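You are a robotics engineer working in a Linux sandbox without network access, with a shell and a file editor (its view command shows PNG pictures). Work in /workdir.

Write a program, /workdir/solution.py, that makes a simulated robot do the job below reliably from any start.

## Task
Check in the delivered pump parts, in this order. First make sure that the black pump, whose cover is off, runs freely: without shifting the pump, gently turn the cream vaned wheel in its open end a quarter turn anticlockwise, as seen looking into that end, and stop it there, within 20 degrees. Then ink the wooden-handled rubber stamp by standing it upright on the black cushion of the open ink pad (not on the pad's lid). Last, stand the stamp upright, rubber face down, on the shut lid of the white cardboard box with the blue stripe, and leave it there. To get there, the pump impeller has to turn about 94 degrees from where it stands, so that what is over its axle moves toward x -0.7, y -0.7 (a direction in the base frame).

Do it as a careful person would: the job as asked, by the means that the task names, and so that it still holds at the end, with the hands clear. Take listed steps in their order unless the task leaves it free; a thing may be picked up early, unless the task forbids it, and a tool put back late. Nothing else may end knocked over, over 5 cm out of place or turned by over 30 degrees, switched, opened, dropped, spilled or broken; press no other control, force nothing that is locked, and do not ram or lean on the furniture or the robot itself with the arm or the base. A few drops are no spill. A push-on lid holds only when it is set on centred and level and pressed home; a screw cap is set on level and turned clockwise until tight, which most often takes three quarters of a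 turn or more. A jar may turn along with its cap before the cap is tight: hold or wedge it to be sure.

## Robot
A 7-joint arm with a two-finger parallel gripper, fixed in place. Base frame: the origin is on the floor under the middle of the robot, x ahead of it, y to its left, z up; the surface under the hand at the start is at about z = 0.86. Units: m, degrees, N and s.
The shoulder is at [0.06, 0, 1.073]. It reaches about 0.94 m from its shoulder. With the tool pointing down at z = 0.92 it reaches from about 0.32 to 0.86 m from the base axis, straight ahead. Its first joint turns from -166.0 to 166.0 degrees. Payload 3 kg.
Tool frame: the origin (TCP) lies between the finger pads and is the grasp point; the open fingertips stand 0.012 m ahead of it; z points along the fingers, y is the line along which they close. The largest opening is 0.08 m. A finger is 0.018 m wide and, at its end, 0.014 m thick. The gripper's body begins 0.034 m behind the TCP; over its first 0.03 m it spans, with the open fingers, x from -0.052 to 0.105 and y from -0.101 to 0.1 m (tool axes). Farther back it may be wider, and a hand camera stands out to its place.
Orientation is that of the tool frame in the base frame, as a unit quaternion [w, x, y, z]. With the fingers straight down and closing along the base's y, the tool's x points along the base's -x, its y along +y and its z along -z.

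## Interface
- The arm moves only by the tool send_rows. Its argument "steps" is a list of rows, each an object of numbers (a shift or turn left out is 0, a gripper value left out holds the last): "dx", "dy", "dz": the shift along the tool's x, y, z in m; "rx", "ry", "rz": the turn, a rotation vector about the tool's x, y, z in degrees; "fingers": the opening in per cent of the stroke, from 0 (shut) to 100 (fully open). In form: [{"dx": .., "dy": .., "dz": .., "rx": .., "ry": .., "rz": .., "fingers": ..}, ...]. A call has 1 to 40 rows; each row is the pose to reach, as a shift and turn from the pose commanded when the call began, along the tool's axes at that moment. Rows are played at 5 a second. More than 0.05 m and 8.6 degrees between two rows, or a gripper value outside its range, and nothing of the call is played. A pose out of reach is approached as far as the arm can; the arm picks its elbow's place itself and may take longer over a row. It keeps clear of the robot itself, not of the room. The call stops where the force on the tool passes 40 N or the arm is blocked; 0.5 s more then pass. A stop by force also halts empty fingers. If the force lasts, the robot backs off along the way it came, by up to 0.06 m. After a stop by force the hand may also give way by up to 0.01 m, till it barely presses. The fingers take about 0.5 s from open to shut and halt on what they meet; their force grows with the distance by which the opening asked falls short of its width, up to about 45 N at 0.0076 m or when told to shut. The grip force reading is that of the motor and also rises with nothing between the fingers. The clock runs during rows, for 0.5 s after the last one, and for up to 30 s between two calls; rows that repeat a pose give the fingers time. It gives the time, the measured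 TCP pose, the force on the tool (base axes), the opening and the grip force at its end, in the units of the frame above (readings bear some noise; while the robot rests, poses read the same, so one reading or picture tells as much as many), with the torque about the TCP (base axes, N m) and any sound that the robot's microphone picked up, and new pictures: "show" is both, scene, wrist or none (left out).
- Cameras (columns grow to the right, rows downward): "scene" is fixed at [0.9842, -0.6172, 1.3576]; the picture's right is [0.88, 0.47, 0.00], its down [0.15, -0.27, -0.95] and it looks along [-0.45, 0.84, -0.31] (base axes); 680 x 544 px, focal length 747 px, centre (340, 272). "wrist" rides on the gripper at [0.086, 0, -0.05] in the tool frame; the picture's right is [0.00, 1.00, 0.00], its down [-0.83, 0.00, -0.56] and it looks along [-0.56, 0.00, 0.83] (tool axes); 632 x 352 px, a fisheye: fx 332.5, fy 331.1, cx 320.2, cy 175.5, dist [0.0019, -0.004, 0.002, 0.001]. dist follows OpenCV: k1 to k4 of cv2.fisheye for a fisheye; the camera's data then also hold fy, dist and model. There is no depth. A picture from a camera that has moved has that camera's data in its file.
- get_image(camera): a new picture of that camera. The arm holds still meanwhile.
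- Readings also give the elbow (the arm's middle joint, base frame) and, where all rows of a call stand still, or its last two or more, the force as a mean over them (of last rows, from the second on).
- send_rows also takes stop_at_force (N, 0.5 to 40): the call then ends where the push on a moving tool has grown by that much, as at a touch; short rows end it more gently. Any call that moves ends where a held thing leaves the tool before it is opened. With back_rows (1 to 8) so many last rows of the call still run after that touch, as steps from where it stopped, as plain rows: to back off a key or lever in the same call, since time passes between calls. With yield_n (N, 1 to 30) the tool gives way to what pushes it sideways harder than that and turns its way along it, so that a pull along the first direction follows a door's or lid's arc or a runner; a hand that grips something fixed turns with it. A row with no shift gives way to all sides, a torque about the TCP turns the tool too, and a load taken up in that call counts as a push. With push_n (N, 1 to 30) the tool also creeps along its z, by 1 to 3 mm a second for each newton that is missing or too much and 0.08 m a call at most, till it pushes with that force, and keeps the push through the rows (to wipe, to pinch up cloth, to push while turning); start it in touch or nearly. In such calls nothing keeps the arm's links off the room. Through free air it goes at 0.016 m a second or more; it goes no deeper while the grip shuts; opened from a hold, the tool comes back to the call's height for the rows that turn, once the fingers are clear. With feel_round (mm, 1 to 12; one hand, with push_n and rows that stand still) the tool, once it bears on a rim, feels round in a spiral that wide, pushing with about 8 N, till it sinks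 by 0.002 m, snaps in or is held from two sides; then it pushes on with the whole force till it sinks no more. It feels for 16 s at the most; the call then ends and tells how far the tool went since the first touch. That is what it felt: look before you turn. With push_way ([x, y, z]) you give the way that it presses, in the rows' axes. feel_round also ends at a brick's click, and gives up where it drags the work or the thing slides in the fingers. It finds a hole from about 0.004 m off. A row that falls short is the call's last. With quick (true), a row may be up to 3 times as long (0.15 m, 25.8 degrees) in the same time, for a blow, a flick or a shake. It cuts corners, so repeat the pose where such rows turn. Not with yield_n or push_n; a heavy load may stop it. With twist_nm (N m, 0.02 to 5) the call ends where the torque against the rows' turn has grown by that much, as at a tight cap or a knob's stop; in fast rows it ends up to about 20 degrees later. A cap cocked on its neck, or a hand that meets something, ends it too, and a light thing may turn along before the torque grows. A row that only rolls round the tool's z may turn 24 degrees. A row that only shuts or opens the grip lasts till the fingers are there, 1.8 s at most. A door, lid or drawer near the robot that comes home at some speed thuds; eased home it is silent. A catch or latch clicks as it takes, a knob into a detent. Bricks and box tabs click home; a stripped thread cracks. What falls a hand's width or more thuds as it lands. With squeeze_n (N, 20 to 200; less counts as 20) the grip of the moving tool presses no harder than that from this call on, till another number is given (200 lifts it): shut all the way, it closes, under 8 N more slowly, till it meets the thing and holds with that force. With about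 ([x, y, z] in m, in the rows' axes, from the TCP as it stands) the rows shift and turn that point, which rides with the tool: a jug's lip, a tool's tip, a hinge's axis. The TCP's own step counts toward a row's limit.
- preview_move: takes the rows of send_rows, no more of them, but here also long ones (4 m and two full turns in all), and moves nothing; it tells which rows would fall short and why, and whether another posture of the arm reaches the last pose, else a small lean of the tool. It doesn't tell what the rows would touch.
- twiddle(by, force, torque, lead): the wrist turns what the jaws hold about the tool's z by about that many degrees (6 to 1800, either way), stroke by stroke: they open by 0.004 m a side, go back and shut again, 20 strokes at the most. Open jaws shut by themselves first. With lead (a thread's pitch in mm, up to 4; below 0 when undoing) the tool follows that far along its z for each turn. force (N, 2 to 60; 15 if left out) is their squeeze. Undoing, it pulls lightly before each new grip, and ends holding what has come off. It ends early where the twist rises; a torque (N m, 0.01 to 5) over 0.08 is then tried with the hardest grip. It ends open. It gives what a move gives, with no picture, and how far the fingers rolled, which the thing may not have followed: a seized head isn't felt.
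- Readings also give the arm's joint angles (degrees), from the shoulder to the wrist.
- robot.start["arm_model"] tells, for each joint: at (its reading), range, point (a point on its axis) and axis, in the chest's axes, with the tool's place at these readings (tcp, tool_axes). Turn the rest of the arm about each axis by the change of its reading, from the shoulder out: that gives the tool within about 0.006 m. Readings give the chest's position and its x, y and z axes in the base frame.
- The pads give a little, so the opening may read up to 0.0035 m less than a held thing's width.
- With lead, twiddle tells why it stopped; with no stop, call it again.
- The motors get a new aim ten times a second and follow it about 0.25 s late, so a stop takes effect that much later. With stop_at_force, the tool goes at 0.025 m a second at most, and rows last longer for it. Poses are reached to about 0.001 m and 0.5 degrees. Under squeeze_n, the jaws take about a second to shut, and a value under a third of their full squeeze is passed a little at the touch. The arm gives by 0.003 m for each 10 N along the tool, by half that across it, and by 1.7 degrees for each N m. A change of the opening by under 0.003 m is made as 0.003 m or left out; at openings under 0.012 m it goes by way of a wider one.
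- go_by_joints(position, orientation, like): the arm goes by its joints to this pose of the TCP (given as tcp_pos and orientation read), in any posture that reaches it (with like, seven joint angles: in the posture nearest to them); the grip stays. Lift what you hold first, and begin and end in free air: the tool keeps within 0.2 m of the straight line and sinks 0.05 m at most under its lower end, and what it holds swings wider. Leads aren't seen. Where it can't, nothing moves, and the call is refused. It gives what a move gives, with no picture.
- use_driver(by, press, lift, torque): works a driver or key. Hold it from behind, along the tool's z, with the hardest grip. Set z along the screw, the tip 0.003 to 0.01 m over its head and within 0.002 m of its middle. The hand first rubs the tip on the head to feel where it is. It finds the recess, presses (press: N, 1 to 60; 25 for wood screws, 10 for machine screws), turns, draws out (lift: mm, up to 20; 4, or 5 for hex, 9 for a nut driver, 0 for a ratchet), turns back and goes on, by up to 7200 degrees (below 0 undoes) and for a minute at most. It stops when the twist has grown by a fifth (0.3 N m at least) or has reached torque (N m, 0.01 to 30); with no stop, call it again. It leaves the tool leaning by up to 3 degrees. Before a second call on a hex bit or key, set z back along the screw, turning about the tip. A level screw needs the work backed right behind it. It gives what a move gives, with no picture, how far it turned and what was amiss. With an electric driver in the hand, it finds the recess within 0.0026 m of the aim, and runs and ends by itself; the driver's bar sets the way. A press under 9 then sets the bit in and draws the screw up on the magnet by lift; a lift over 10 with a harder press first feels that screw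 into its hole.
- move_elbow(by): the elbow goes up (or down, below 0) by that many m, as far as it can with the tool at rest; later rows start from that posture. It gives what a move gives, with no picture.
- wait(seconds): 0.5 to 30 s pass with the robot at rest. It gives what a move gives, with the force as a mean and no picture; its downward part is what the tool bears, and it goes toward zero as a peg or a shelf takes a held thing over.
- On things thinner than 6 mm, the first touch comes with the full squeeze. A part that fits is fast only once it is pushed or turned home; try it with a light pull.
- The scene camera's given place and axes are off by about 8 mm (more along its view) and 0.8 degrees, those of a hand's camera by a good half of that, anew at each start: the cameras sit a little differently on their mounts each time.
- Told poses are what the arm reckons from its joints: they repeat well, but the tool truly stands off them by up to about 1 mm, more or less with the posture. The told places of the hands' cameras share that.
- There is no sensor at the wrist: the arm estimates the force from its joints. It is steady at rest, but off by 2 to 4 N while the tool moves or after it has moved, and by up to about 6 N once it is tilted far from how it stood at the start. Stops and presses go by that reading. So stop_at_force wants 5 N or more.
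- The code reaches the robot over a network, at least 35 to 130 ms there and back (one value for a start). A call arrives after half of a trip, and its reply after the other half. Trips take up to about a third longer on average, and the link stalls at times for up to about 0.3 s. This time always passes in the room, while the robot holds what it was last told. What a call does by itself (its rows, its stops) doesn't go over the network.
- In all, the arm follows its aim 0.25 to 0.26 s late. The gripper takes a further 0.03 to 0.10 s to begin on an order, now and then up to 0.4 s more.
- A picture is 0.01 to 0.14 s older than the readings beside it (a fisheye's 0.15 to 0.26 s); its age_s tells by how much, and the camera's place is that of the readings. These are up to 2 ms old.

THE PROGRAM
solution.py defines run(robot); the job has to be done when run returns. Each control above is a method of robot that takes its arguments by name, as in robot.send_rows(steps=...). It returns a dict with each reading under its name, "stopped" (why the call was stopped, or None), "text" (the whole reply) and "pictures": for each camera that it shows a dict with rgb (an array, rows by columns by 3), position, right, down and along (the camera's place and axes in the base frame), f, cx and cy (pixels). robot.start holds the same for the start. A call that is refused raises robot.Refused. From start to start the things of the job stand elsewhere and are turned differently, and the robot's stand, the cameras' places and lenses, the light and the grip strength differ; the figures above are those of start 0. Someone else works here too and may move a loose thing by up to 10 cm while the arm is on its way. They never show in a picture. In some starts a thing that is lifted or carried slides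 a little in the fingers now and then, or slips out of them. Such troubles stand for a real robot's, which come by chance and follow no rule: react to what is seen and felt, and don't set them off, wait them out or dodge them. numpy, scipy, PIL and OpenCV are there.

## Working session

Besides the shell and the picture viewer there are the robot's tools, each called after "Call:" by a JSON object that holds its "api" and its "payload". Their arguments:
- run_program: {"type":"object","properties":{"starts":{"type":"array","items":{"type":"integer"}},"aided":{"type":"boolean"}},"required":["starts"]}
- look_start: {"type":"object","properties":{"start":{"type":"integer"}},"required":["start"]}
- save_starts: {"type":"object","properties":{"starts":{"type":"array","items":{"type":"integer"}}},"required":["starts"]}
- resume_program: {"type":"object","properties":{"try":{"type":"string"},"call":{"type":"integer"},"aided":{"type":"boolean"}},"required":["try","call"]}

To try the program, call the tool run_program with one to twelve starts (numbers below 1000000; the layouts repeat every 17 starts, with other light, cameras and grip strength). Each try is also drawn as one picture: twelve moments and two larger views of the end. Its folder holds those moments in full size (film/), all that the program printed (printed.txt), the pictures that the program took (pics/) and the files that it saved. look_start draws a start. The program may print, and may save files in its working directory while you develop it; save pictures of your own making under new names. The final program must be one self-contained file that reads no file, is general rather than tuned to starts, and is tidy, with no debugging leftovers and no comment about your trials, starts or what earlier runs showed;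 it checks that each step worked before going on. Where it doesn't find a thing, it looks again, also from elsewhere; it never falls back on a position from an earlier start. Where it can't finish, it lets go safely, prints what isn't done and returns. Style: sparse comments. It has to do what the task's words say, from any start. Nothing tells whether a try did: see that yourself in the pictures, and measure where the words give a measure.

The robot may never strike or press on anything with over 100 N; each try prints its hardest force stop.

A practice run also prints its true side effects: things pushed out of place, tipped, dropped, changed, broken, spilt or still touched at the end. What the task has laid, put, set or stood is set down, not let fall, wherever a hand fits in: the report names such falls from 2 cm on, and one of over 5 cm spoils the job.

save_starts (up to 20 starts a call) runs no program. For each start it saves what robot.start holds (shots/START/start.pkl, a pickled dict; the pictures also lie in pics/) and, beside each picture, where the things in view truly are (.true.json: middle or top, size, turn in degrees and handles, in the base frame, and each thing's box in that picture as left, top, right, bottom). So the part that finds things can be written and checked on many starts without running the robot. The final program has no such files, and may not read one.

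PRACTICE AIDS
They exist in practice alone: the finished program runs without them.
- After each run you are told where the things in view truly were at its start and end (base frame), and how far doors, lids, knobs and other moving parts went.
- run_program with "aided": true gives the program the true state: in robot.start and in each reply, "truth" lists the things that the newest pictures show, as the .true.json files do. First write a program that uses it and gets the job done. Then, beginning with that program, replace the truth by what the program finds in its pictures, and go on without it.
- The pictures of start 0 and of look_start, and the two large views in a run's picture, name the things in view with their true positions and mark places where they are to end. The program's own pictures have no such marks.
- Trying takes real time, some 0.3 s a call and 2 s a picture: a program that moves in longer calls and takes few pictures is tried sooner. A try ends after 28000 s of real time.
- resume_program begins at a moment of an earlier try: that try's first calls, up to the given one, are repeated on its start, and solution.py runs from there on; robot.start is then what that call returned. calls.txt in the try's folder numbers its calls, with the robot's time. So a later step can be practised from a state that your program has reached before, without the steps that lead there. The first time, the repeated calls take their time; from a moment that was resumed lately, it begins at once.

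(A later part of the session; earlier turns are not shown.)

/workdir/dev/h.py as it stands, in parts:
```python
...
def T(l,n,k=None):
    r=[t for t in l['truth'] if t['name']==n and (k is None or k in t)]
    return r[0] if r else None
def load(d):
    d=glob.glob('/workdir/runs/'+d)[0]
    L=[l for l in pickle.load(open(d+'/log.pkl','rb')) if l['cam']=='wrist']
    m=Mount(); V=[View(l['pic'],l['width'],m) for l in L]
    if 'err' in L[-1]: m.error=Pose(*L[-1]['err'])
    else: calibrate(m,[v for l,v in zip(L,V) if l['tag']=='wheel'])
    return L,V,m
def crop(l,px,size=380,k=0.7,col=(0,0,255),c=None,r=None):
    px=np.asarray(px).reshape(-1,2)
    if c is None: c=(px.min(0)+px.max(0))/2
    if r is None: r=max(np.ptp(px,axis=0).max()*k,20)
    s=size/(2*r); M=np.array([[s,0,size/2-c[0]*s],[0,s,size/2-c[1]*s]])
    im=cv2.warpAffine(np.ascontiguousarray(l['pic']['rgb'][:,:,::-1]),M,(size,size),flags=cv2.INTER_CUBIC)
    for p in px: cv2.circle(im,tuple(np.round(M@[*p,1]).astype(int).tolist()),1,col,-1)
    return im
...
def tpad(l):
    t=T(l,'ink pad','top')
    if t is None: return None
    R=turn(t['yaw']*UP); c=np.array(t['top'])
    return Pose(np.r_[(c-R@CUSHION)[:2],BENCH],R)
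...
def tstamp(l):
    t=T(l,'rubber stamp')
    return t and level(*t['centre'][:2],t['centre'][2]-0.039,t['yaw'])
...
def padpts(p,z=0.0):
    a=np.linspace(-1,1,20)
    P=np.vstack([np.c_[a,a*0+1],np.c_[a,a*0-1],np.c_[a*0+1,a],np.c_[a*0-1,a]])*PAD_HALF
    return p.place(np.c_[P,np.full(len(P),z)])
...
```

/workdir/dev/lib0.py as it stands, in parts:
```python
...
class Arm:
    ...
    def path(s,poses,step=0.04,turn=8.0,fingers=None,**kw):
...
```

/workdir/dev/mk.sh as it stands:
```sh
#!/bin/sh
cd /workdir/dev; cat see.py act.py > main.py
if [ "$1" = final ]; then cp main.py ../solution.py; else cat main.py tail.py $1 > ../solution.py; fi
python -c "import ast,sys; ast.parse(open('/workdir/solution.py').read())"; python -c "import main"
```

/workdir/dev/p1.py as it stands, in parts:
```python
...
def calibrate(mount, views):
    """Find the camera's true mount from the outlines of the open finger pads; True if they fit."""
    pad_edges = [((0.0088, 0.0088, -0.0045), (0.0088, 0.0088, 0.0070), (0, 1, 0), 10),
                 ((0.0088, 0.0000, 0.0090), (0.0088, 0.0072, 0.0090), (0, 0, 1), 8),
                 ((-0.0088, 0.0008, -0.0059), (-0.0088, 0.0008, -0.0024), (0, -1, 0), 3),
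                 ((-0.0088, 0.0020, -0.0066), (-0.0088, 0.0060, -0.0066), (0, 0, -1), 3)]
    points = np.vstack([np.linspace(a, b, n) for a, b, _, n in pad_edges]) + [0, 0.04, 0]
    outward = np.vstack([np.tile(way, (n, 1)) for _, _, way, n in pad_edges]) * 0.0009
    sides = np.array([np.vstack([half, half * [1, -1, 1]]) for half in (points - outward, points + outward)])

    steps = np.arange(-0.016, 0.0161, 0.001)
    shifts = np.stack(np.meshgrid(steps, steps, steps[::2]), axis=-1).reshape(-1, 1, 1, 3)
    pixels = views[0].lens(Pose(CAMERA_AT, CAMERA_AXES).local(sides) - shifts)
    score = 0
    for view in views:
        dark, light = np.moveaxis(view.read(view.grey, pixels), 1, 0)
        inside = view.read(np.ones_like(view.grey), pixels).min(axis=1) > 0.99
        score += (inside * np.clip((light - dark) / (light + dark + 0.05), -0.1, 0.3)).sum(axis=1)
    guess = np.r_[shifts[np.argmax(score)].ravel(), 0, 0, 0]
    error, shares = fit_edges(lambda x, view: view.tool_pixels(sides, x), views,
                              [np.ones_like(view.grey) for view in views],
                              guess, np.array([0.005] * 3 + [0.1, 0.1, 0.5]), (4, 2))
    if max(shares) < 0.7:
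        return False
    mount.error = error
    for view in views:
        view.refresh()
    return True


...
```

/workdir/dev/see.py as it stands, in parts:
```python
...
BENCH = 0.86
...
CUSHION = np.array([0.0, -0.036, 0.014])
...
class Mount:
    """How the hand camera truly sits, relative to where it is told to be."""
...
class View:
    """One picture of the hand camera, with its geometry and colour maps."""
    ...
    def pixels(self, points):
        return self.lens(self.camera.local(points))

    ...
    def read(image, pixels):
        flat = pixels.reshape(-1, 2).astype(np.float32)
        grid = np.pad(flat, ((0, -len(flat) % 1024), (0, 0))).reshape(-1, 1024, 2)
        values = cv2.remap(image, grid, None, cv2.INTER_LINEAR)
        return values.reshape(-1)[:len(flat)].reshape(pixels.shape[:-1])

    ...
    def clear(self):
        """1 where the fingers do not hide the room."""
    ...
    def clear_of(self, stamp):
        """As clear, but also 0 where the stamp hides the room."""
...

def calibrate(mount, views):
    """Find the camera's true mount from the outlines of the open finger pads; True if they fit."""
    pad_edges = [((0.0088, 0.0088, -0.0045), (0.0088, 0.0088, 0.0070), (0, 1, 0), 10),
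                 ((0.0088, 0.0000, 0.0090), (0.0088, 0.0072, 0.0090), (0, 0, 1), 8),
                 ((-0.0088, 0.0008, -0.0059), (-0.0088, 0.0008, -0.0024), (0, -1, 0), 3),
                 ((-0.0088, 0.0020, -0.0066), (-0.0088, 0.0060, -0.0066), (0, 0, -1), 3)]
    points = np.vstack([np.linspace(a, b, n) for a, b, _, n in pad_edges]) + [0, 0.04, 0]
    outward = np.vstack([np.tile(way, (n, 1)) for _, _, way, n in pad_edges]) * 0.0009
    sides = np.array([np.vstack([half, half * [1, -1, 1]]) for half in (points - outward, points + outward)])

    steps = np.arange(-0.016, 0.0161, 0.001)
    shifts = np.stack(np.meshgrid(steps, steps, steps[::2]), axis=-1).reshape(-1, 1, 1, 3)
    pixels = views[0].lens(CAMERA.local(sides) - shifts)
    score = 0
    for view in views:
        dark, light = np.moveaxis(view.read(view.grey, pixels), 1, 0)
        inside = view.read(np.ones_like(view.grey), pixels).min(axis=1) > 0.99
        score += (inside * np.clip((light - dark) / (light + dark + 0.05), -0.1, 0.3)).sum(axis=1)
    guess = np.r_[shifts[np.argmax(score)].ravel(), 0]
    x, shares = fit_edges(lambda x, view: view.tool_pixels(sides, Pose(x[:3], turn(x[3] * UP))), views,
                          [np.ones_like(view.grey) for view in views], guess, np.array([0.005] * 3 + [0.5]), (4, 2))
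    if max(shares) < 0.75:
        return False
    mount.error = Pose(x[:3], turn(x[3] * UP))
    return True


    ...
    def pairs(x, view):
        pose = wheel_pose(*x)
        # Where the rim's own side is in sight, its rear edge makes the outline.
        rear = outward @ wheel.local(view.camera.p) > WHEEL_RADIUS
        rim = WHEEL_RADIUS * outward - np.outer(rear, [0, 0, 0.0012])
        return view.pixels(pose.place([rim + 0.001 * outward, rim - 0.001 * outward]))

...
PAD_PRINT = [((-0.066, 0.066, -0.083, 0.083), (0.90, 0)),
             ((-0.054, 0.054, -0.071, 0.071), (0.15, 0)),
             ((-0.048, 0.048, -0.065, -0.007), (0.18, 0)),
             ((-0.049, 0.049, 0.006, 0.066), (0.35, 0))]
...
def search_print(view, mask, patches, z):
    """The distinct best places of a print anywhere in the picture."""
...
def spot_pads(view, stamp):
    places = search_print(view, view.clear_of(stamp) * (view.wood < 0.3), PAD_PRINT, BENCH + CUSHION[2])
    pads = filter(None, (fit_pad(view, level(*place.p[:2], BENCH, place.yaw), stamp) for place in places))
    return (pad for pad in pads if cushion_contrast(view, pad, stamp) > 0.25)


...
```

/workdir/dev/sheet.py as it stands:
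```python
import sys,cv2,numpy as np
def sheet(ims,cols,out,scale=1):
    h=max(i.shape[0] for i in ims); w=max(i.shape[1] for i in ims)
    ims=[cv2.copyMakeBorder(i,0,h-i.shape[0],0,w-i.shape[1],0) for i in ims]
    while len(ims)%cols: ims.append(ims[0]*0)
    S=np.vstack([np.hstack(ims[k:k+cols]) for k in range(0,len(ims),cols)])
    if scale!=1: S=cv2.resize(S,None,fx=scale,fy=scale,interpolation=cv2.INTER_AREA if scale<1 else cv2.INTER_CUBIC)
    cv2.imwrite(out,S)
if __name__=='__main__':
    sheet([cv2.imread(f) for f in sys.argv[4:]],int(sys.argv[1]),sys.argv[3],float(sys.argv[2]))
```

```bash
cd /workdir && cat dev/tail.py; cat dev/h.py; ls runs; cat runs/011_start12/notes.txt | cut -c1-220
```

```text
# ================= DEV ONLY =================
import pickle, time as _t
np.set_printoptions(precision=1, suppress=True, linewidth=200)
LOG=[]; NOTES=[]
def say(*a): NOTES.append(' '.join(str(x) for x in a))
_note=Arm.note
def note(self,reply):
    self.rep=reply
    r=_note(self,reply)
    if reply.get('stopped'): say('  t',reply['time_s'],'STOP',reply['stopped'][:60],self.pose.p*1e3,reply['force'],reply['width'])
    return r
Arm.note=note
import inspect
def look(self,pose=None):
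    if pose is not None: self.travel(pose)
    self.note(self.robot.wait(seconds=0.6))
    r=self.robot.get_image(camera='wrist'); tag=inspect.stack()[1].function
    LOG.append(dict(pic=r['pictures']['wrist'],p=self.pose.p,R=self.pose.R,tag=tag,cam='wrist',truth=r.get('truth') or [],width=self.opening,q=self.rep['joint angles'],t=self.rep['time_s'],err=tuple(self.mount.error)))
    say('look',len(LOG)-1,tag,'t',self.rep['time_s'],self.pose.p*1e3,'w',self.opening,'q',np.round(self.rep['joint angles']).astype(int), '' if pose is None else 'miss %.1f'%(1e3*np.linalg.norm(pose.p-self.pose.p)))
    for t in LOG[-1]['truth']:
        if t['name']=='rubber stamp' and tag in('see_held','recheck_stamp','measure_stamp'): say('     true',t['centre'],t['tilt'],t['yaw'],t['foot_top_z'])
    return View(r['pictures']['wrist'],self.opening,self.mount)
Arm.look=look
_fs=fit_stamp
def fit_stamp(views,stamp,motions,*a):
    sc,s=_fs(views,stamp,motions,*a)
    f=inspect.stack(0)
    if 'spot_stamps' not in [x.function for x in f[:3]]: say('     fit %.2f'%sc,s.place([0,0,0.039])*1e3,'tilt %.1f yaw %.0f foot %.1f'%(tilt_of(s.R),s.yaw,s.p[2]*1e3))
    return sc,s
_fe=fit_edges
def fit_edges(*a,**k):
    x,sh=_fe(*a,**k); say('     ',inspect.stack(0)[1].function,np.round(x,4).tolist(),np.round(sh,2).tolist()); return x,sh
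_mp=match_print
def match_print(*a):
    r=_mp(*a)
    if inspect.stack(0)[1].function in ('fit_box','is_at'): say('      print %.2f'%r[0][0],r[0][1].p*1e3,round(r[0][1].yaw))
    return r
_fo=Impeller.follow
def follow(self,p):
    _fo(self,p); say('   turned',self.turned,self.phase,[t['now'] for t in LOG[-1]['truth'] if t['name']=='pump impeller'])
Impeller.follow=follow
_run=run
def run(robot):
    try: _run(robot)
    finally:
        pickle.dump(LOG,open('log.pkl','wb')); open('notes.txt','w').write('\n'.join(NOTES)+'\n')
import pickle,glob,json,time,sys
from main import *
import main
from sheet import sheet
np.set_printoptions(precision=2,suppress=True,linewidth=200)
def T(l,n,k=None):
    r=[t for t in l['truth'] if t['name']==n and (k is None or k in t)]
    return r[0] if r else None
def load(d):
    d=glob.glob('/workdir/runs/'+d)[0]
    L=[l for l in pickle.load(open(d+'/log.pkl','rb')) if l['cam']=='wrist']
    m=Mount(); V=[View(l['pic'],l['width'],m) for l in L]
    if 'err' in L[-1]: m.error=Pose(*L[-1]['err'])
    else: calibrate(m,[v for l,v in zip(L,V) if l['tag']=='wheel'])
    return L,V,m
def crop(l,px,size=380,k=0.7,col=(0,0,255),c=None,r=None):
    px=np.asarray(px).reshape(-1,2)
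    if c is None: c=(px.min(0)+px.max(0))/2
    if r is None: r=max(np.ptp(px,axis=0).max()*k,20)
    s=size/(2*r); M=np.array([[s,0,size/2-c[0]*s],[0,s,size/2-c[1]*s]])
    im=cv2.warpAffine(np.ascontiguousarray(l['pic']['rgb'][:,:,::-1]),M,(size,size),flags=cv2.INTER_CUBIC)
    for p in px: cv2.circle(im,tuple(np.round(M@[*p,1]).astype(int).tolist()),1,col,-1)
    return im
def full(l,px=()):
    im=np.ascontiguousarray(l['pic']['rgb'][:,:,::-1]).copy()
    for p in px: cv2.circle(im,tuple(np.round(p).astype(int).tolist()),1,(0,0,255),-1)
    return im
def tpad(l):
    t=T(l,'ink pad','top')
    if t is None: return None
    R=turn(t['yaw']*UP); c=np.array(t['top'])
    return Pose(np.r_[(c-R@CUSHION)[:2],BENCH],R)
def tbox(l):
    t=T(l,'taper plug box lid')
    return t and level(*t['centre'][:2],0.915,bearing(t['axis']))
def tstamp(l):
    t=T(l,'rubber stamp')
    return t and level(*t['centre'][:2],t['centre'][2]-0.039,t['yaw'])
def err(a,b):
    if a is None: return 'None'
    if b is None: return 'found(no truth)'
    return '%s %.1f'%(np.round(b.local(a.p)*1e3,1),wrap(a.yaw-b.yaw))
def padpts(p,z=0.0):
    a=np.linspace(-1,1,20)
    P=np.vstack([np.c_[a,a*0+1],np.c_[a,a*0-1],np.c_[a*0+1,a],np.c_[a*0-1,a]])*PAD_HALF
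    return p.place(np.c_[P,np.full(len(P),z)])
def stamp_pts(v,s):
    out=[]
    for o,_ in stamp_outlines(v,s):
        h=cv2.convexHull(o.astype(np.float32))[:,0]
        for a,b in zip(h,np.roll(h,1,0)): out+=list(np.linspace(a,b,max(2,int(np.linalg.norm(a-b)/3))))
    return np.array(out)
OLD=['003_start14']+['004_start%d'%k for k in (0,2,3,4,5,6)]
002_start1
003_start14
004_start0
004_start2
004_start3
004_start4
004_start5
004_start6
005_start6
007_start6
008_start0
008_start2
008_start6
009_start6
010_start0
010_start6
011_start10
011_start11
011_start12
011_start7
011_start8
011_start9
look 0 <genexpr> t 5.3 [ 393.3  274.7 1179.9] w 0.08 q [ 70 -32 -29 132  -6  69 -49] miss 0.6
look 1 look t 9.4 [ 293.4  499.  1076.6] w 0.08 q [ 91  -2 -30 122  19  56 -85] miss 0.5
      calibrate [0.0008, 0.0024, 0.0038, -0.0263] [0.75]
      fit_wheel [0.2078, 0.585, 0.9196, -44.4405] [0.93]
look 2 look t 12.9 [ 257.8  566.1 1004.8] w 0.08 q [  92   16  -29  111   34   62 -113] miss 0.2
look 3 look t 16.5 [ 227.2  535.2 1004.3] w 0.08 q [ 97   1 -26 132  28  33 -63] miss 0.8
look 4 look t 19.5 [ 237.7  556.4 1000.7] w 0.08 q [ 98   9 -31 123  39  47 -95] miss 1.3
      calibrate [0.0008, 0.0024, 0.0037, -0.0201] [0.75, 0.75, 0.67, 0.75]
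      fit_wheel [0.2072, 0.5855, 0.9189, -44.6874] [0.86, 0.86, 0.92]
look 5 follow t 23.0 [253.9 615.2 969.5] w 0.08 q [ 99  24 -31 105  23  53 -78] 
      fit_wheel [0.2071, 0.5855, 0.9184, -45.0128] [0.8]
   turned 0.0 56.0 [-3.9]
look 6 follow t 28.6 [241.6 601.6 940.9] w 0.08 q [102  24 -32 110  24  48 -79] 
      fit_wheel [0.2071, 0.5854, 0.9186, -45.5931] [0.85]
   turned 37.5 33.5 [34.1]
look 7 follow t 31.8 [241.4 601.4 965.7] w 0.08 q [102  22 -32 109  22  51 -78] 
      fit_wheel [0.2071, 0.5856, 0.9182, -45.1304] [0.78]
   turned 38.0 34.0 [34.1]
look 8 follow t 38.2 [246.6 607.2 949.7] w 0.08 q [100  24 -30 108  23  50 -79] 
      fit_wheel [0.207, 0.5855, 0.9185, -45.4757] [0.85]
   turned 66.5 2.5 [62.4]
look 9 follow t 41.8 [242.  601.1 942.3] w 0.08 q [102  24 -32 110  24  49 -79] 
      fit_wheel [0.207, 0.5856, 0.9183, -45.141] [0.89]
   turned 92.0 28.0 [88.8]
look 10 follow t 44.8 [240.7 601.3 965.3] w 0.08 q [102  22 -32 110  22  51 -78] 
      fit_wheel [0.2069, 0.5857, 0.9182, -45.0284] [0.81]
   turned 92.5 28.5 [88.8]
look 11 <genexpr> t 51.6 [ 367.8  259.2 1270.6] w 0.08 q [ 82 -34 -29 118 -17  90  21] miss 1.5
      print 0.85 [530.4 524.7 915. ] -46
look 12 confirm t 58.1 [ 513.6  489.4 1113.9] w 0.08 q [ 80  25 -41  84  17  77 -27] miss 0.4
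      print 0.89 [531.6 522.8 915. ] -46
look 13 <genexpr> t 62.9 [ 369.7  257.8 1270.6] w 0.08 q [ 83 -35 -30 118 -18  90  22] miss 1.3
look 14 measure_stamp t 68.6 [ 593.7  328.4 1067.7] w 0.08 q [ 76  20 -51 101  17  67  -3] miss 1.6
     true [0.619, 0.338, 0.899] 0 35.0 [0.86, 0.938]
look 15 measure_stamp t 73.2 [ 614.8  314.3 1069.9] w 0.08 q [ 66  20 -41  97  14  68 -63] miss 0.7
     true [0.619, 0.338, 0.899] 0 35.0 [0.86, 0.938]
     fit 0.98 [619.7 339.1 900. ] tilt 0.6 yaw 35 foot 861.0
     fit 0.97 [619.6 339.  900. ] tilt 0.4 yaw -144 foot 861.0
look 16 <genexpr> t 79.2 [ 368.   258.7 1269.5] w 0.08 q [ 72 -32 -23 119 -13  89  18] miss 1.0
      fit_pad [0.5391, 0.2082, 43.3044] [0.9]
look 17 confirm t 86.4 [ 509.6  181.9 1059.6] w 0.08 q [ 71 -14 -47 131 -12  59  -9] miss 0.9
      fit_pad [0.5363, 0.2056, 43.2049] [0.51]
      fit_pad [0.5368, 0.2024, -137.5854] [0.82]
      fit_pad [0.9367, 0.0542, -44.2152] [0.36]
      fit_pad [0.933, 0.0555, -112.6894] [0.14]
      fit_pad [0.5392, 0.2077, -136.2426] [0.42]
      fit_pad [0.7289, 0.476, -89.9027] [0.49]
      fit_pad [0.539, 0.181, 136.373] [0.42]
look 18 <genexpr> t 91.3 [ 392.9  275.5 1179.9] w 0.08 q [ 84 -37 -39 132 -14  70 -42] miss 0.4
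      fit_pad [0.0986, 0.7347, 40.8131] [0.37]
      fit_pad [0.7063, 0.4838, -4.0668] [0.32]
      fit_pad [0.7275, 0.4805, -99.9715] [0.31]
      fit_pad [0.0824, 0.7511, -131.9652] [0.59]
look 19 <genexpr> t 96.2 [ 224.3  388.9 1269.7] w 0.08 q [ 83 -26 -12 116  -6  87  12] miss 1.1
      fit_pad [0.5392, 0.2094, 43.4578] [0.9]
look 20 confirm t 104.0 [ 509.1  183.6 1058.4] w 0.08 q [ 67 -13 -43 131 -10  59 -11] miss 1.2
      fit_pad [0.5358, 0.2051, 41.9907] [0.67]
      fit_pad [0.5368, 0.2027, -137.8262] [0.82]
      fit_pad [0.561, 0.2024, -48.916] [0.46]
      fit_pad [0.9368, 0.0554, -42.8188] [0.33]
      fit_pad [0.7202, 0.4765, -85.314] [0.46]
      fit_pad [0.5387, 0.1824, 136.3176] [0.46]
      fit_pad [0.547, 0.1815, -46.0099] [0.41]
look 21 <genexpr> t 108.6 [ 442.7   78.8 1269.4] w 0.08 q [ 54 -37 -28 120 -18  91  19] miss 1.0
      fit_pad [0.5391, 0.208, 43.255] [1.0]
look 22 confirm t 115.4 [ 510.1  182.4 1060.1] w 0.08 q [ 69 -14 -45 131 -12  59 -10] miss 0.9
      fit_pad [0.5391, 0.2082, 43.3048] [0.79]
look 23 recheck_stamp t 121.2 [618.7 340.3 967.7] w 0.0561 q [ 65  30 -39 100  22  58 -21] 
     true [0.619, 0.338, 0.899] 0 35.0 [0.86, 0.938]
     fit 0.97 [620.2 338.8 899. ] tilt 0.0 yaw 35 foot 860.0
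look 24 recheck_stamp t 125.8 [620.7 338.9 908.3] w 0.0561 q [ 62  35 -36 102  25  51 -23] 
     true [0.619, 0.338, 0.899] 0 35.0 [0.86, 0.938]
     fit 0.96 [620.  338.8 899. ] tilt 0.0 yaw 35 foot 860.0
look 25 see_held t 132.1 [564.  182.2 946.3] w 0.0252 q [ 67  11 -48 129  12  44 -36] 
     true [0.563, 0.181, 0.938] 0 43.0 [0.899, 0.977]
     fit 0.97 [562.5 180.7 940.6] tilt 1.9 yaw 44 foot 901.6
      print 0.85 [535.1 200.2 874. ] 43
  t 136.6 STOP stopped in row 7: the force on the tool changed by as much a [565.2 183.6 921.3] [-0.2, 1.0, 0.3] 0.0252
look 26 measure_stamp t 144.0 [ 540.5  177.  1081.1] w 0.08 q [ 64  -9 -42 124  -7  62  13] miss 0.4
     true [0.564, 0.183, 0.913] 0 42.0 [0.874, 0.952]
look 27 measure_stamp t 148.7 [ 562.4  161.8 1069.2] w 0.08 q [ 70  -5 -51 123  -4  60 -52] miss 0.5
     true [0.564, 0.183, 0.913] 0 42.0 [0.874, 0.952]
     fit 0.96 [564.5 183.2 915.1] tilt 0.5 yaw -138 foot 876.2
     fit 0.96 [564.4 183.1 915.3] tilt 0.2 yaw 42 foot 876.3
look 28 confirm t 153.5 [ 509.4  183.4 1059.6] w 0.08 q [ 68 -14 -44 132 -11  59 -10] miss 0.9
      fit_pad [0.5363, 0.2056, 40.7287] [0.77]
look 29 measure_stamp t 157.4 [ 541.6  177.7 1079.8] w 0.08 q [ 64  -8 -42 124  -6  62  12] miss 0.7
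     true [0.564, 0.183, 0.913] 0 42.0 [0.874, 0.952]
look 30 measure_stamp t 161.9 [ 561.9  161.8 1069.4] w 0.08 q [ 65  -5 -46 123  -4  61 -52] miss 0.4
     true [0.564, 0.183, 0.913] 0 42.0 [0.874, 0.952]
     fit 0.96 [564.7 183.5 914.9] tilt 0.5 yaw -138 foot 875.9
     fit 0.96 [564.5 183.3 914.9] tilt 0.4 yaw 42 foot 875.9
look 31 confirm t 168.0 [ 514.2  487.2 1112.7] w 0.08 q [ 78  24 -38  85  15  76 -26] miss 1.8
      print 0.90 [530.6 522.8 915. ] -46
look 32 recheck_stamp t 174.6 [564.8 183.4 982.5] w 0.0561 q [ 72   8 -53 126   8  50   7] 
     true [0.564, 0.183, 0.913] 0 42.0 [0.874, 0.952]
     fit 0.97 [565.3 183.2 913. ] tilt 0.0 yaw -138 foot 874.0
look 33 recheck_stamp t 179.3 [565.5 183.7 922.2] w 0.0561 q [ 70  17 -51 129  19  42  -2] 
     true [0.564, 0.183, 0.913] 0 42.0 [0.874, 0.952]
     fit 0.98 [565.4 183.3 913. ] tilt 0.0 yaw -138 foot 874.0
look 34 see_held t 187.4 [529.8 522.7 987.9] w 0.026 q [ 69  34 -27  85  16  64 -61] 
     true [0.53, 0.521, 0.979] 0 133.0 [0.94, 1.018]
     fit 0.98 [530.5 521.2 979.2] tilt 1.1 yaw -46 foot 940.2
      print 0.83 [530.6 522.8 915. ] -46
  t 191.7 STOP stopped in row 7: the force on the tool changed by as much a [529.8 524.9 963.2] [-1.0, -0.8, 2.3] 0.0258
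look 35 measure_stamp t 199.9 [ 511.8  507.5 1119.2] w 0.0798 q [ 76  27 -37  80  16  78   0] miss 0.8
     true [0.53, 0.523, 0.954] 0 133.0 [0.915, 0.993]
look 36 measure_stamp t 205.0 [ 535.2  500.5 1119.7] w 0.0798 q [ 68  28 -28  76  13  79 -60] miss 0.6
     true [0.53, 0.523, 0.954] 0 133.0 [0.915, 0.993]
     fit 0.93 [530.1 523.  956.7] tilt 0.3 yaw 134 foot 917.7
     fit 0.93 [530. 523. 957.] tilt 0.5 yaw -46 foot 918.0
look 37 confirm t 210.4 [ 513.9  487.5 1114.4] w 0.0798 q [ 75  23 -34  85  13  76 -25] miss 0.3
      print 0.89 [530.7 523.1 915. ] -46
```

```bash
cd /workdir/dev && cat sheet.py; cat > t1.py <<'E'
from h import *
L,V,m=load('011_start12')
ims=[]
for k in (17,20,22,28):
    p=tpad(L[k]); print(k,p.p,p.yaw)
    ims.append(crop(L[k],V[k].pixels(padpts(p)),size=480,k=0.65))
ims.append(crop(L[1],[[320,290]],size=480,c=np.array([180,290]),r=70))
ims.append(crop(L[1],[[320,290]],size=480,c=np.array([460,290]),r=70))
sheet(ims,3)
E
python t1.py
```

```text
import sys,cv2,numpy as np
def sheet(ims,cols,out,scale=1):
    h=max(i.shape[0] for i in ims); w=max(i.shape[1] for i in ims)
    ims=[cv2.copyMakeBorder(i,0,h-i.shape[0],0,w-i.shape[1],0) for i in ims]
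    while len(ims)%cols: ims.append(ims[0]*0)
    S=np.vstack([np.hstack(ims[k:k+cols]) for k in range(0,len(ims),cols)])
    if scale!=1: S=cv2.resize(S,None,fx=scale,fy=scale,interpolation=cv2.INTER_AREA if scale<1 else cv2.INTER_CUBIC)
    cv2.imwrite(out,S)
if __name__=='__main__':
    sheet([cv2.imread(f) for f in sys.argv[4:]],int(sys.argv[1]),sys.argv[3],float(sys.argv[2]))
17 [0.54 0.21 0.86] 43.0
20 [0.54 0.21 0.86] 43.0
22 [0.54 0.21 0.86] 43.0
28 [0.54 0.21 0.86] 43.0Traceback (most recent call last):
  File "/workdir/dev/t1.py", line 9, in <module>
    sheet(ims,3)
    ~~~~~^^^^^^^
TypeError: sheet() missing 1 required positional argument: 'out'
```

```bash
cd /workdir/dev && sed -i 's#sheet(ims,3)#sheet(ims,3,"/workdir/v/a.png")#' t1.py && python t1.py
```

```text
17 [0.54 0.21 0.86] 43.0
20 [0.54 0.21 0.86] 43.0
22 [0.54 0.21 0.86] 43.0
28 [0.54 0.21 0.86] 43.0
```

View /workdir/v/a.png

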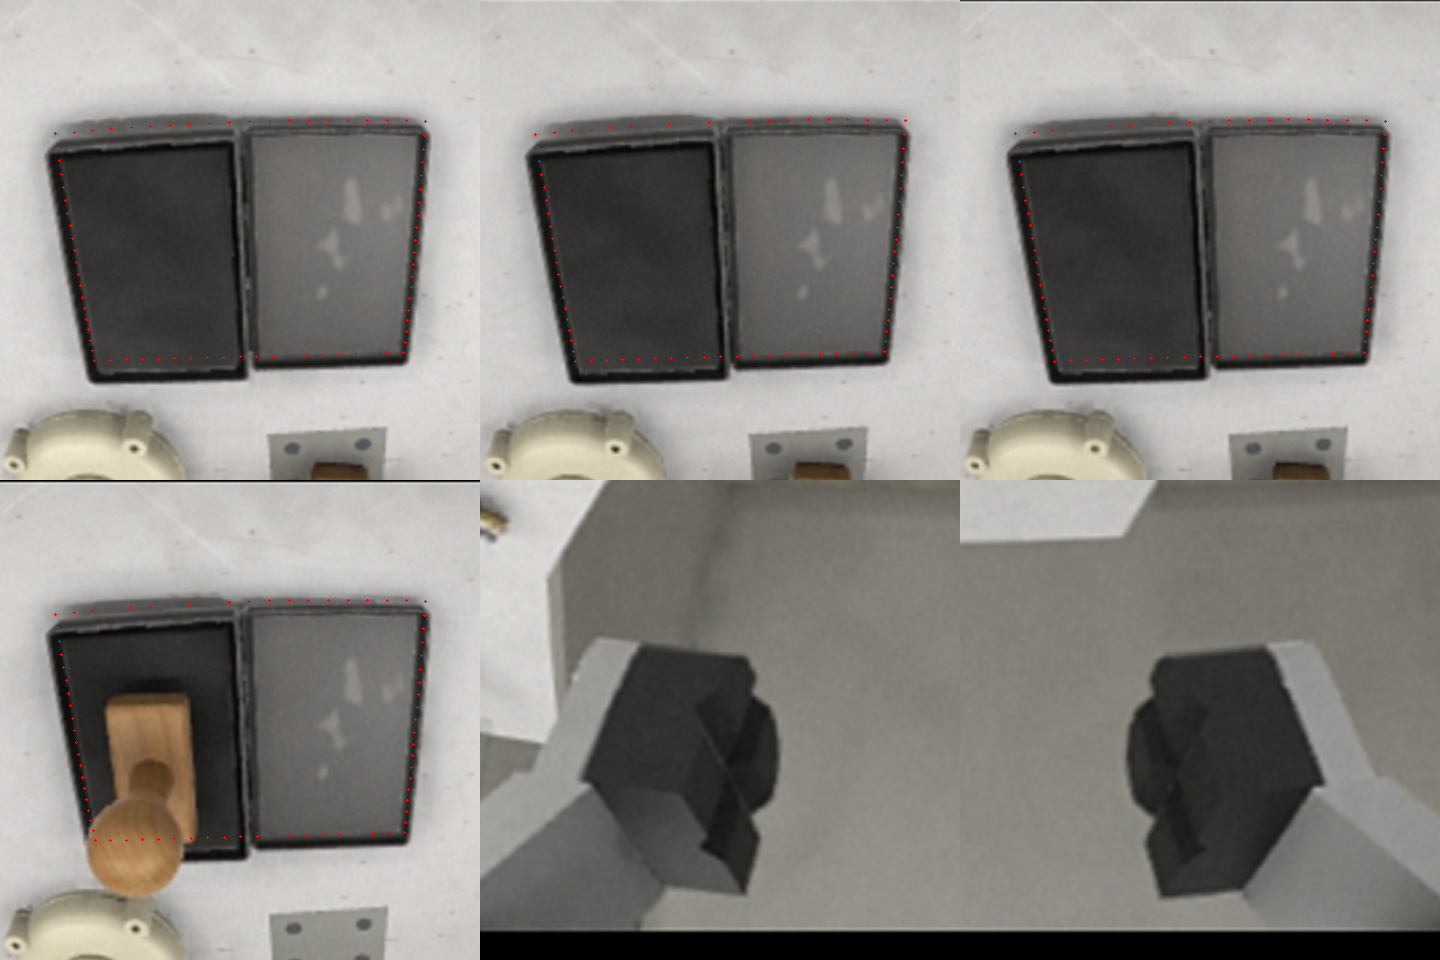

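```bash
cd /workdir/dev && cat > t1.py <<'E'
from h import *
L,V,m=load('011_start12')
ims=[]
fe=main.fit_edges
rec=[]
def spy(pairs,views,masks,guess,*a,**k):
    x,sh=fe(pairs,views,masks,guess,*a,**k)
    rec.append((np.mean(pairs(np.asarray(guess,float),views[0]),0),np.mean(pairs(x,views[0]),0),guess,x,sh))
    return x,sh
main.fit_edges=spy
for k in (17,20,22):
    rec.clear(); r=list(main.spot_pads(V[k],None))
    g,f,gx,x,sh=rec[0]; print(k,np.array(gx)*[1e3,1e3,1],x*[1e3,1e3,1],sh)
    im=crop(L[k],f,size=560,k=0.62); ims.append(im)
rec.clear(); main.calibrate(Mount(),V[1:2]); f=rec[0][1]
ims.append(crop(L[1],f,size=560,c=np.array([180,310]),r=50))
ims.append(crop(L[1],f,size=560,c=np.array([460,310]),r=50))
sheet(ims,3,"/workdir/v/a.png")
E
python t1.py; grep -h calibrate ../runs/01[01]*/notes.txt
```

```text
17 [537.66 202.7   40.  ] [536.27 205.58  43.2 ] [np.float64(0.5138888888888888)]
20 [537.48 206.55  40.  ] [535.78 205.12  41.99] [np.float64(0.6666666666666666)]
22 [538.38 204.24  40.  ] [539.05 208.2   43.3 ] [np.float64(0.7916666666666666)]
      calibrate [0.0012, 0.0023, -0.0069, 0.0013] [0.75]
      calibrate [0.0012, 0.0024, -0.0069, -0.017] [0.75, 0.75, 0.75, 0.75]
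      calibrate [0.0064, -0.0012, 0.0012, -0.268] [0.82]
      calibrate [0.0064, -0.0013, 0.0012, -0.2588] [0.86, 0.86, 0.75, 0.86]
      calibrate [-0.0022, 0.0008, -0.0033, 0.0152] [0.75]
      calibrate [-0.0022, 0.0008, -0.0033, -0.0059] [0.75, 0.75, 0.75, 0.75]
      calibrate [0.0042, -0.0018, -0.0019, 0.0229] [0.75]
      calibrate [0.0042, -0.0018, -0.0019, 0.0186] [0.75, 0.75, 0.67, 0.75]
      calibrate [0.0008, 0.0024, 0.0038, -0.0263] [0.75]
      calibrate [0.0008, 0.0024, 0.0037, -0.0201] [0.75, 0.75, 0.67, 0.75]
      calibrate [-0.0034, -0.0002, -0.0037, -0.0335] [0.75]
      calibrate [-0.0034, -0.0002, -0.0038, -0.0481] [0.75, 0.75, 0.75, 0.75]
      calibrate [0.0008, 0.0002, 0.006, -0.0337] [0.9]
      calibrate [0.0008, 0.0002, 0.006, -0.0394] [0.9, 0.9, 0.82, 0.9]
      calibrate [0.0021, 0.002, -0.0015, -0.6009] [0.79]
      calibrate [0.0021, 0.002, -0.0015, -0.6424] [0.79, 0.79, 0.71, 0.77]
```

View /workdir/v/a.png

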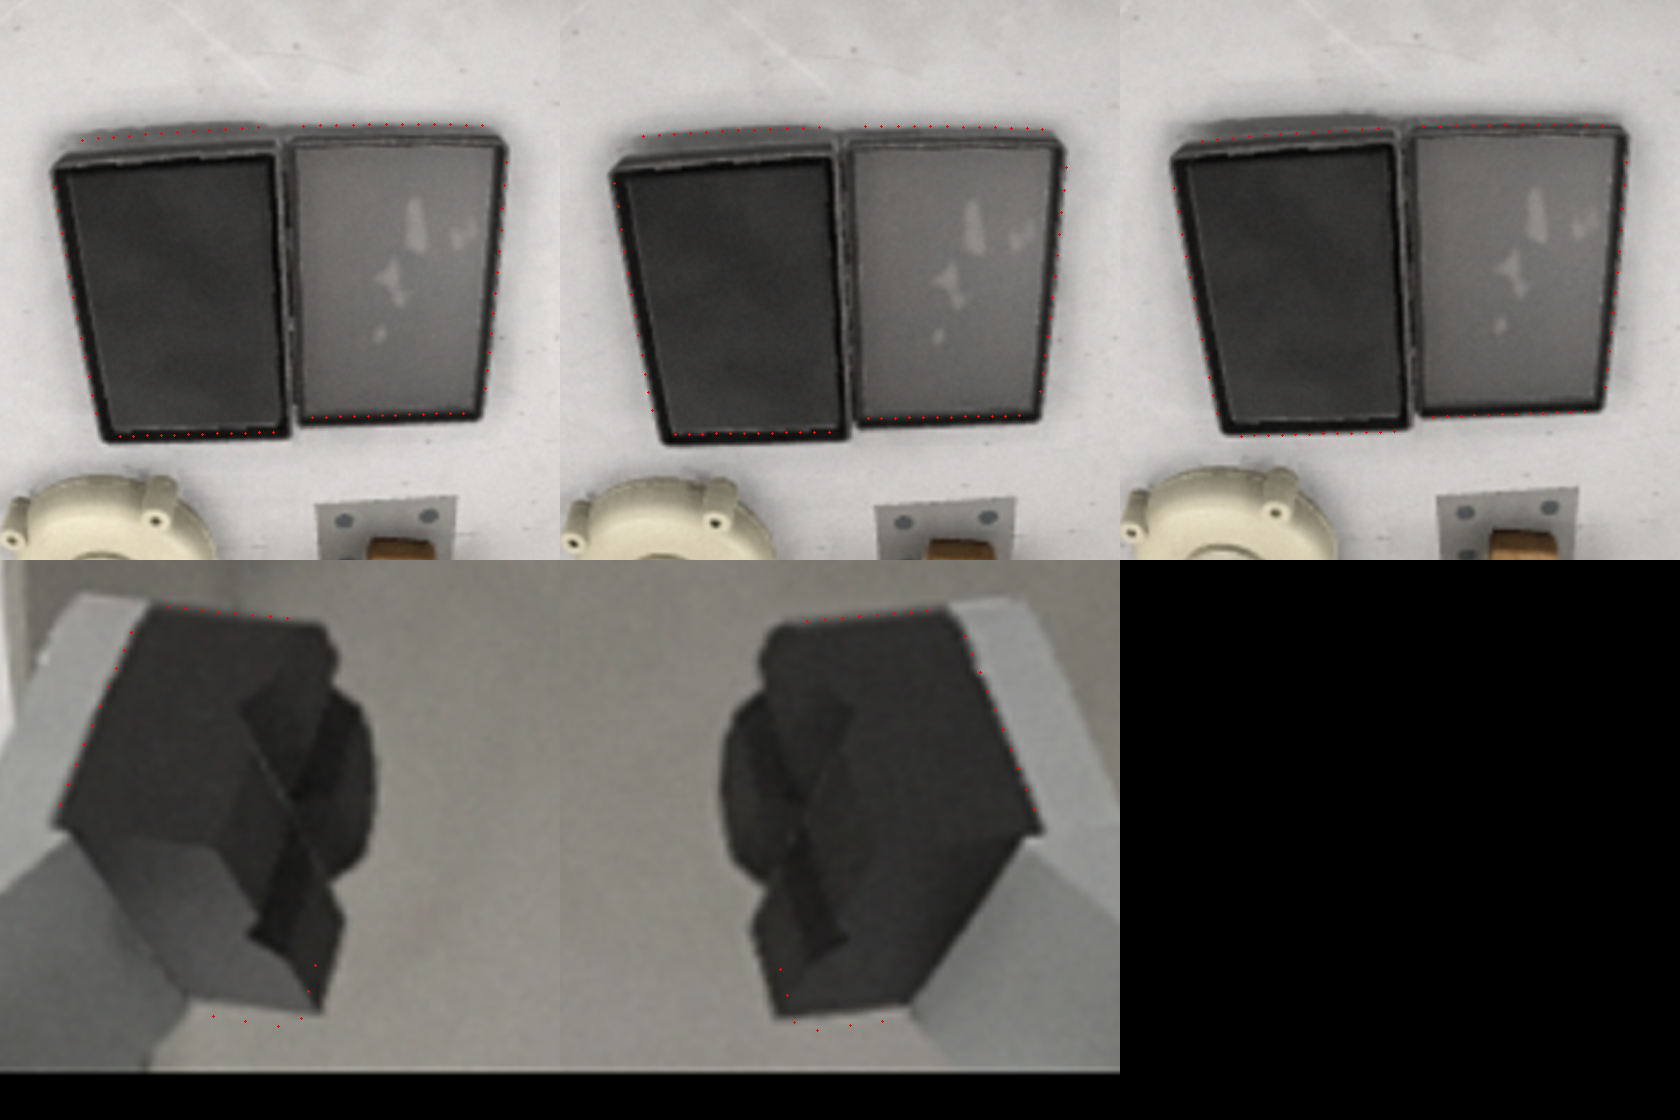

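```bash
cd /workdir/dev && cat > t2.py <<'E'
from h import *
import os
# calibration with the front edges only, against the present one
src=open('see.py').read()
a=src.index('def calibrate'); b=src.index('# ----',a)
new=src[a:b].replace('''(0, 0, 1), 8),
                 ((-0.0088, 0.0008, -0.0059), (-0.0088, 0.0008, -0.0024), (0, -1, 0), 3),
                 ((-0.0088, 0.0020, -0.0066), (-0.0088, 0.0060, -0.0066), (0, 0, -1), 3)]''','(0, 0, 1), 8)]').replace('def calibrate','def calibrate2')
exec(new,main.__dict__)
fe=main.fit_edges; rec=[]
def spy(*a,**k):
    r=fe(*a,**k); rec.append(r); return r
main.fit_edges=spy
def both(name,vs):
    main.calibrate(Mount(),vs); x,s=rec[-1]; main.calibrate2(Mount(),vs); y,t=rec[-1]
    print(name,(x[:3]*1e3),'diff',(y-x)*[1e3,1e3,1e3,1],np.array(s),np.array(t))
for d in sorted(os.listdir('../runs')):
    if not os.path.exists('../runs/'+d+'/log.pkl') or d<'003': continue
    L,V,m=load(d); vs=[v for l,v in zip(L,V) if l['tag'] in('wheel','look')][:4]
    if vs: both(d,vs)
for k in range(37):
    s=pickle.load(open(f'../shots/{k}/start.pkl','rb'))
    both(k,[View(s['pictures']['wrist'],0.08,Mount())])
E
python t2.py
```

```text
003_start14 [-0.41  1.39 -6.3 ] diff [ 0.01 -0.01  0.06  0.03] [0.79 0.79 0.79 0.79] [1. 1. 1. 1.]
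004_start0 [ 1.19  2.35 -6.92] diff [-0.02  0.    0.07 -0.01] [0.75 0.75 0.75 0.75] [1. 1. 1. 1.]
004_start2 [-1.13  0.66  2.52] diff [-0.02 -0.1   0.02 -0.01] [0.75 0.75 0.71 0.75] [1.   1.   0.94 1.  ]
004_start3 [-1.49  4.72 -0.17] diff [-0.01 -0.    0.05 -0.02] [0.77 0.79 0.75 0.75] [1. 1. 1. 1.]
004_start4 [5.78 2.13 3.48] diff [-0.    0.01  0.17 -0.01] [0.75 0.75 0.6  0.75] [1.   1.   0.81 1.  ]
004_start5 [ 1.16 -0.96 -0.88] diff [ 0.01 -0.01  0.13 -0.  ] [0.75 0.75 0.73 0.75] [1.   1.   0.97 1.  ]
004_start6 [ 6.38 -1.19  1.24] diff [0.01 0.   0.12 0.02] [0.82 0.82 0.73 0.82] [1.   1.   0.86 1.  ]
007_start6 [ 6.39 -1.27  1.2 ] diff [0.02 0.07 0.16 0.01] [0.86 0.86 0.77 0.84] [1.   1.   0.89 1.  ]
008_start0 [ 1.18  2.35 -6.91] diff [-0.02 -0.    0.05 -0.  ] [0.75 0.75 0.75 0.75] [1. 1. 1. 1.]
008_start2 [-1.12  0.65  2.52] diff [-0.01 -0.09  0.03  0.  ] [0.75 0.75 0.71 0.75] [1.   1.   0.94 1.  ]
008_start6 [ 6.38 -1.27  1.2 ] diff [ 0.    0.08  0.16 -0.01] [0.86 0.86 0.77 0.86] [1.   1.   0.89 1.  ]
009_start6 [ 6.39 -1.28  1.21] diff [-0.    0.08  0.16  0.  ] [0.86 0.86 0.75 0.84] [1.   1.   0.89 1.  ]
010_start0 [ 1.17  2.35 -6.91] diff [-0.01  0.01  0.08 -0.  ] [0.75 0.75 0.75 0.75] [1. 1. 1. 1.]
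010_start6 [ 6.39 -1.26  1.22] diff [ 0.    0.08  0.15 -0.01] [0.86 0.86 0.75 0.86] [1.   1.   0.86 1.  ]
011_start10 [-2.2   0.78 -3.32] diff [ 0.01 -0.1   0.03 -0.  ] [0.75 0.75 0.75 0.75] [1.   1.   0.97 1.  ]
011_start11 [ 4.17 -1.75 -1.93] diff [ 0.01 -0.    0.18 -0.  ] [0.75 0.75 0.67 0.75] [1.   1.   0.89 1.  ]
011_start12 [0.8  2.4  3.72] diff [-0.   -0.    0.16 -0.01] [0.75 0.75 0.67 0.75] [1.   1.   0.89 1.  ]
011_start7 [-3.43 -0.23 -3.77] diff [ 0.   -0.09  0.02 -0.01] [0.75 0.75 0.75 0.75] [1. 1. 1. 1.]
011_start8 [0.79 0.16 6.  ] diff [ 0.01 -0.01  0.07  0.01] [0.9  0.9  0.82 0.9 ] [1.   1.   0.92 1.  ]
011_start9 [ 2.07  2.   -1.54] diff [-0.02  0.    0.08 -0.01] [0.79 0.79 0.71 0.77] [1.   1.   0.92 1.  ]
0 [ 1.11  2.39 -6.85] diff [ 0.03 -0.01  0.02  0.01] [0.73] [0.97]
1 [-0.52  0.86  1.92] diff [-0.01 -0.09  0.04 -0.01] [0.77] [0.97]
2 [-1.12  0.56  2.48] diff [-0.   -0.01  0.06  0.02] [0.77] [0.97]
3 [-1.72  4.49  0.04] diff [-0.   -0.01 -0.05  0.  ] [0.75] [0.94]
4 [5.83 2.16 3.47] diff [0.03 0.   0.19 0.01] [0.69] [0.92]
5 [ 1.22 -0.95 -0.88] diff [ 0.01 -0.01  0.06  0.  ] [0.75] [1.]
6 [ 6.46 -1.15  1.23] diff [ 0.   -0.02  0.12  0.01] [0.78] [0.97]
7 [-3.45 -0.22 -3.81] diff [ 0.05 -0.09  0.01 -0.02] [0.75] [1.]
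8 [0.85 0.18 5.96] diff [ 0.01 -0.01  0.1  -0.  ] [0.9] [1.]
9 [ 2.07  2.01 -1.56] diff [ 0.02 -0.01  0.08  0.01] [0.79] [1.]
10 [-2.32  0.76 -3.35] diff [ 0.09 -0.07 -0.04 -0.02] [0.69] [0.89]
11 [ 4.17 -1.78 -1.9 ] diff [-0.    0.    0.27  0.  ] [0.71] [0.92]
12 [0.83 2.43 3.68] diff [ 0.03 -0.02  0.1   0.01] [0.75] [1.]
13 [-2.35 -3.24 -1.44] diff [ 0.04 -0.02 -0.01  0.04] [0.83] [0.94]
14 [-0.45  1.39 -6.39] diff [-0.01 -0.03  0.15 -0.  ] [0.79] [1.]
15 [ -1.04   2.54 -10.54] diff [ 0.02  0.    0.02 -0.01] [0.81] [0.97]
16 [-1.98  3.82  0.43] diff [ 0.01 -0.1  -0.01 -0.01] [0.75] [1.]
17 [-1.43  3.48 -1.02] diff [0.02 0.01 0.11 0.02] [0.71] [0.89]
18 [1.42 5.33 0.4 ] diff [-0.65 -0.54  0.6  -0.66] [0.65] [0.83]
19 [-2.69 -0.58 11.97] diff [0. 0. 0. 0.] [0.97] [1.]
20 [ 4.4  -3.4  -9.71] diff [-0.01 -0.02  0.15 -0.02] [0.77] [1.]
21 [-3.29 -0.45 -2.88] diff [0.02 0.01 0.06 0.01] [0.67] [0.89]
22 [1.44 4.08 2.33] diff [0.01 0.02 0.06 0.02] [0.81] [1.]
23 [ 3.27  0.05 -0.54] diff [-0.01  0.01  0.19  0.01] [0.77] [1.]
24 [ 3.28 -1.06 -3.08] diff [ 0.01 -0.01  0.15  0.  ] [0.75] [1.]
25 [ 5.29 -1.31 -1.76] diff [ 0.02 -0.09  0.01  0.02] [0.77] [1.]
26 [ 0.98 -0.58  1.09] diff [ 0.   -0.01  0.06 -0.  ] [0.75] [1.]
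27 [-3.58  0.83  3.71] diff [-0.03 -0.    0.17 -0.01] [0.76] [0.97]
28 [ 3.12  0.18 -0.51] diff [ 0.01  0.    0.17 -0.01] [0.73] [0.97]
29 [ 1.99  5.13 -6.65] diff [0.01 0.   0.09 0.01] [0.75] [1.]
30 [1.96 2.79 0.2 ] diff [-0.27 -0.26  0.23 -0.26] [0.69] [0.92]
31 [-5.84  1.22 -1.72] diff [0.01 0.   0.06 0.  ] [0.73] [0.97]
32 [3.63 2.1  9.79] diff [-0.   -0.    0.01  0.01] [0.83] [0.94]
33 [-5.15  0.24 12.71] diff [0. 0. 0. 0.] [0.95] [0.97]
34 [ 2.26  3.93 -2.98] diff [ 0.   -0.01  0.05  0.02] [0.81] [1.]
35 [-3.35  2.13 -2.68] diff [-0.03 -0.    0.15 -0.03] [0.79] [1.]
36 [ 1.36 -2.66  0.46] diff [-0.    0.    0.02 -0.01] [0.88] [1.]
```

```bash
cd /workdir/dev && python - <<'E'
s=open('see.py').read()
s=s.replace('''(0, 0, 1), 8),
                 ((-0.0088, 0.0008, -0.0059), (-0.0088, 0.0008, -0.0024), (0, -1, 0), 3),
                 ((-0.0088, 0.0020, -0.0066), (-0.0088, 0.0060, -0.0066), (0, 0, -1), 3)]''','(0, 0, 1), 8)]')
s=s.replace("np.meshgrid(steps, steps, steps[::2])","np.meshgrid(steps, steps, 1.5 * steps[::2])")
s=s.replace("if max(shares) < 0.75:","if max(shares) < 0.7:")
open('see.py','w').write(s)
E
./mk.sh; cat > t3.py <<'E'
from h import *
import os
# collect pad candidates
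C=[]
for d in sorted(os.listdir('../runs')):
    if not os.path.exists('../runs/'+d+'/log.pkl') or d<'003' or d[:3] in('005','008','009'): continue
    L,V,m=load(d)
    tp=[tpad(l) for l in L if tpad(l) is not None]
    if not tp: continue
    for k,(l,v) in enumerate(zip(L,V)):
        if l['p'][2]<1.04: continue
        st=tstamp(l)
        if st is not None and T(l,'rubber stamp')['tilt']>10: st=None
        pl=search_print(v, v.clear_of(st) * (v.wood < 0.3), PAD_PRINT, BENCH + CUSHION[2])
        C.append((d,k,l['tag'],v,st,tp[0],pl))
pickle.dump(C,open('/tmp/padc.pkl','wb')); print(len(C))
E
time python t3.py
```

```text
218
real	5m36.336s
user	5m12.651s
sys	0m6.223s
```

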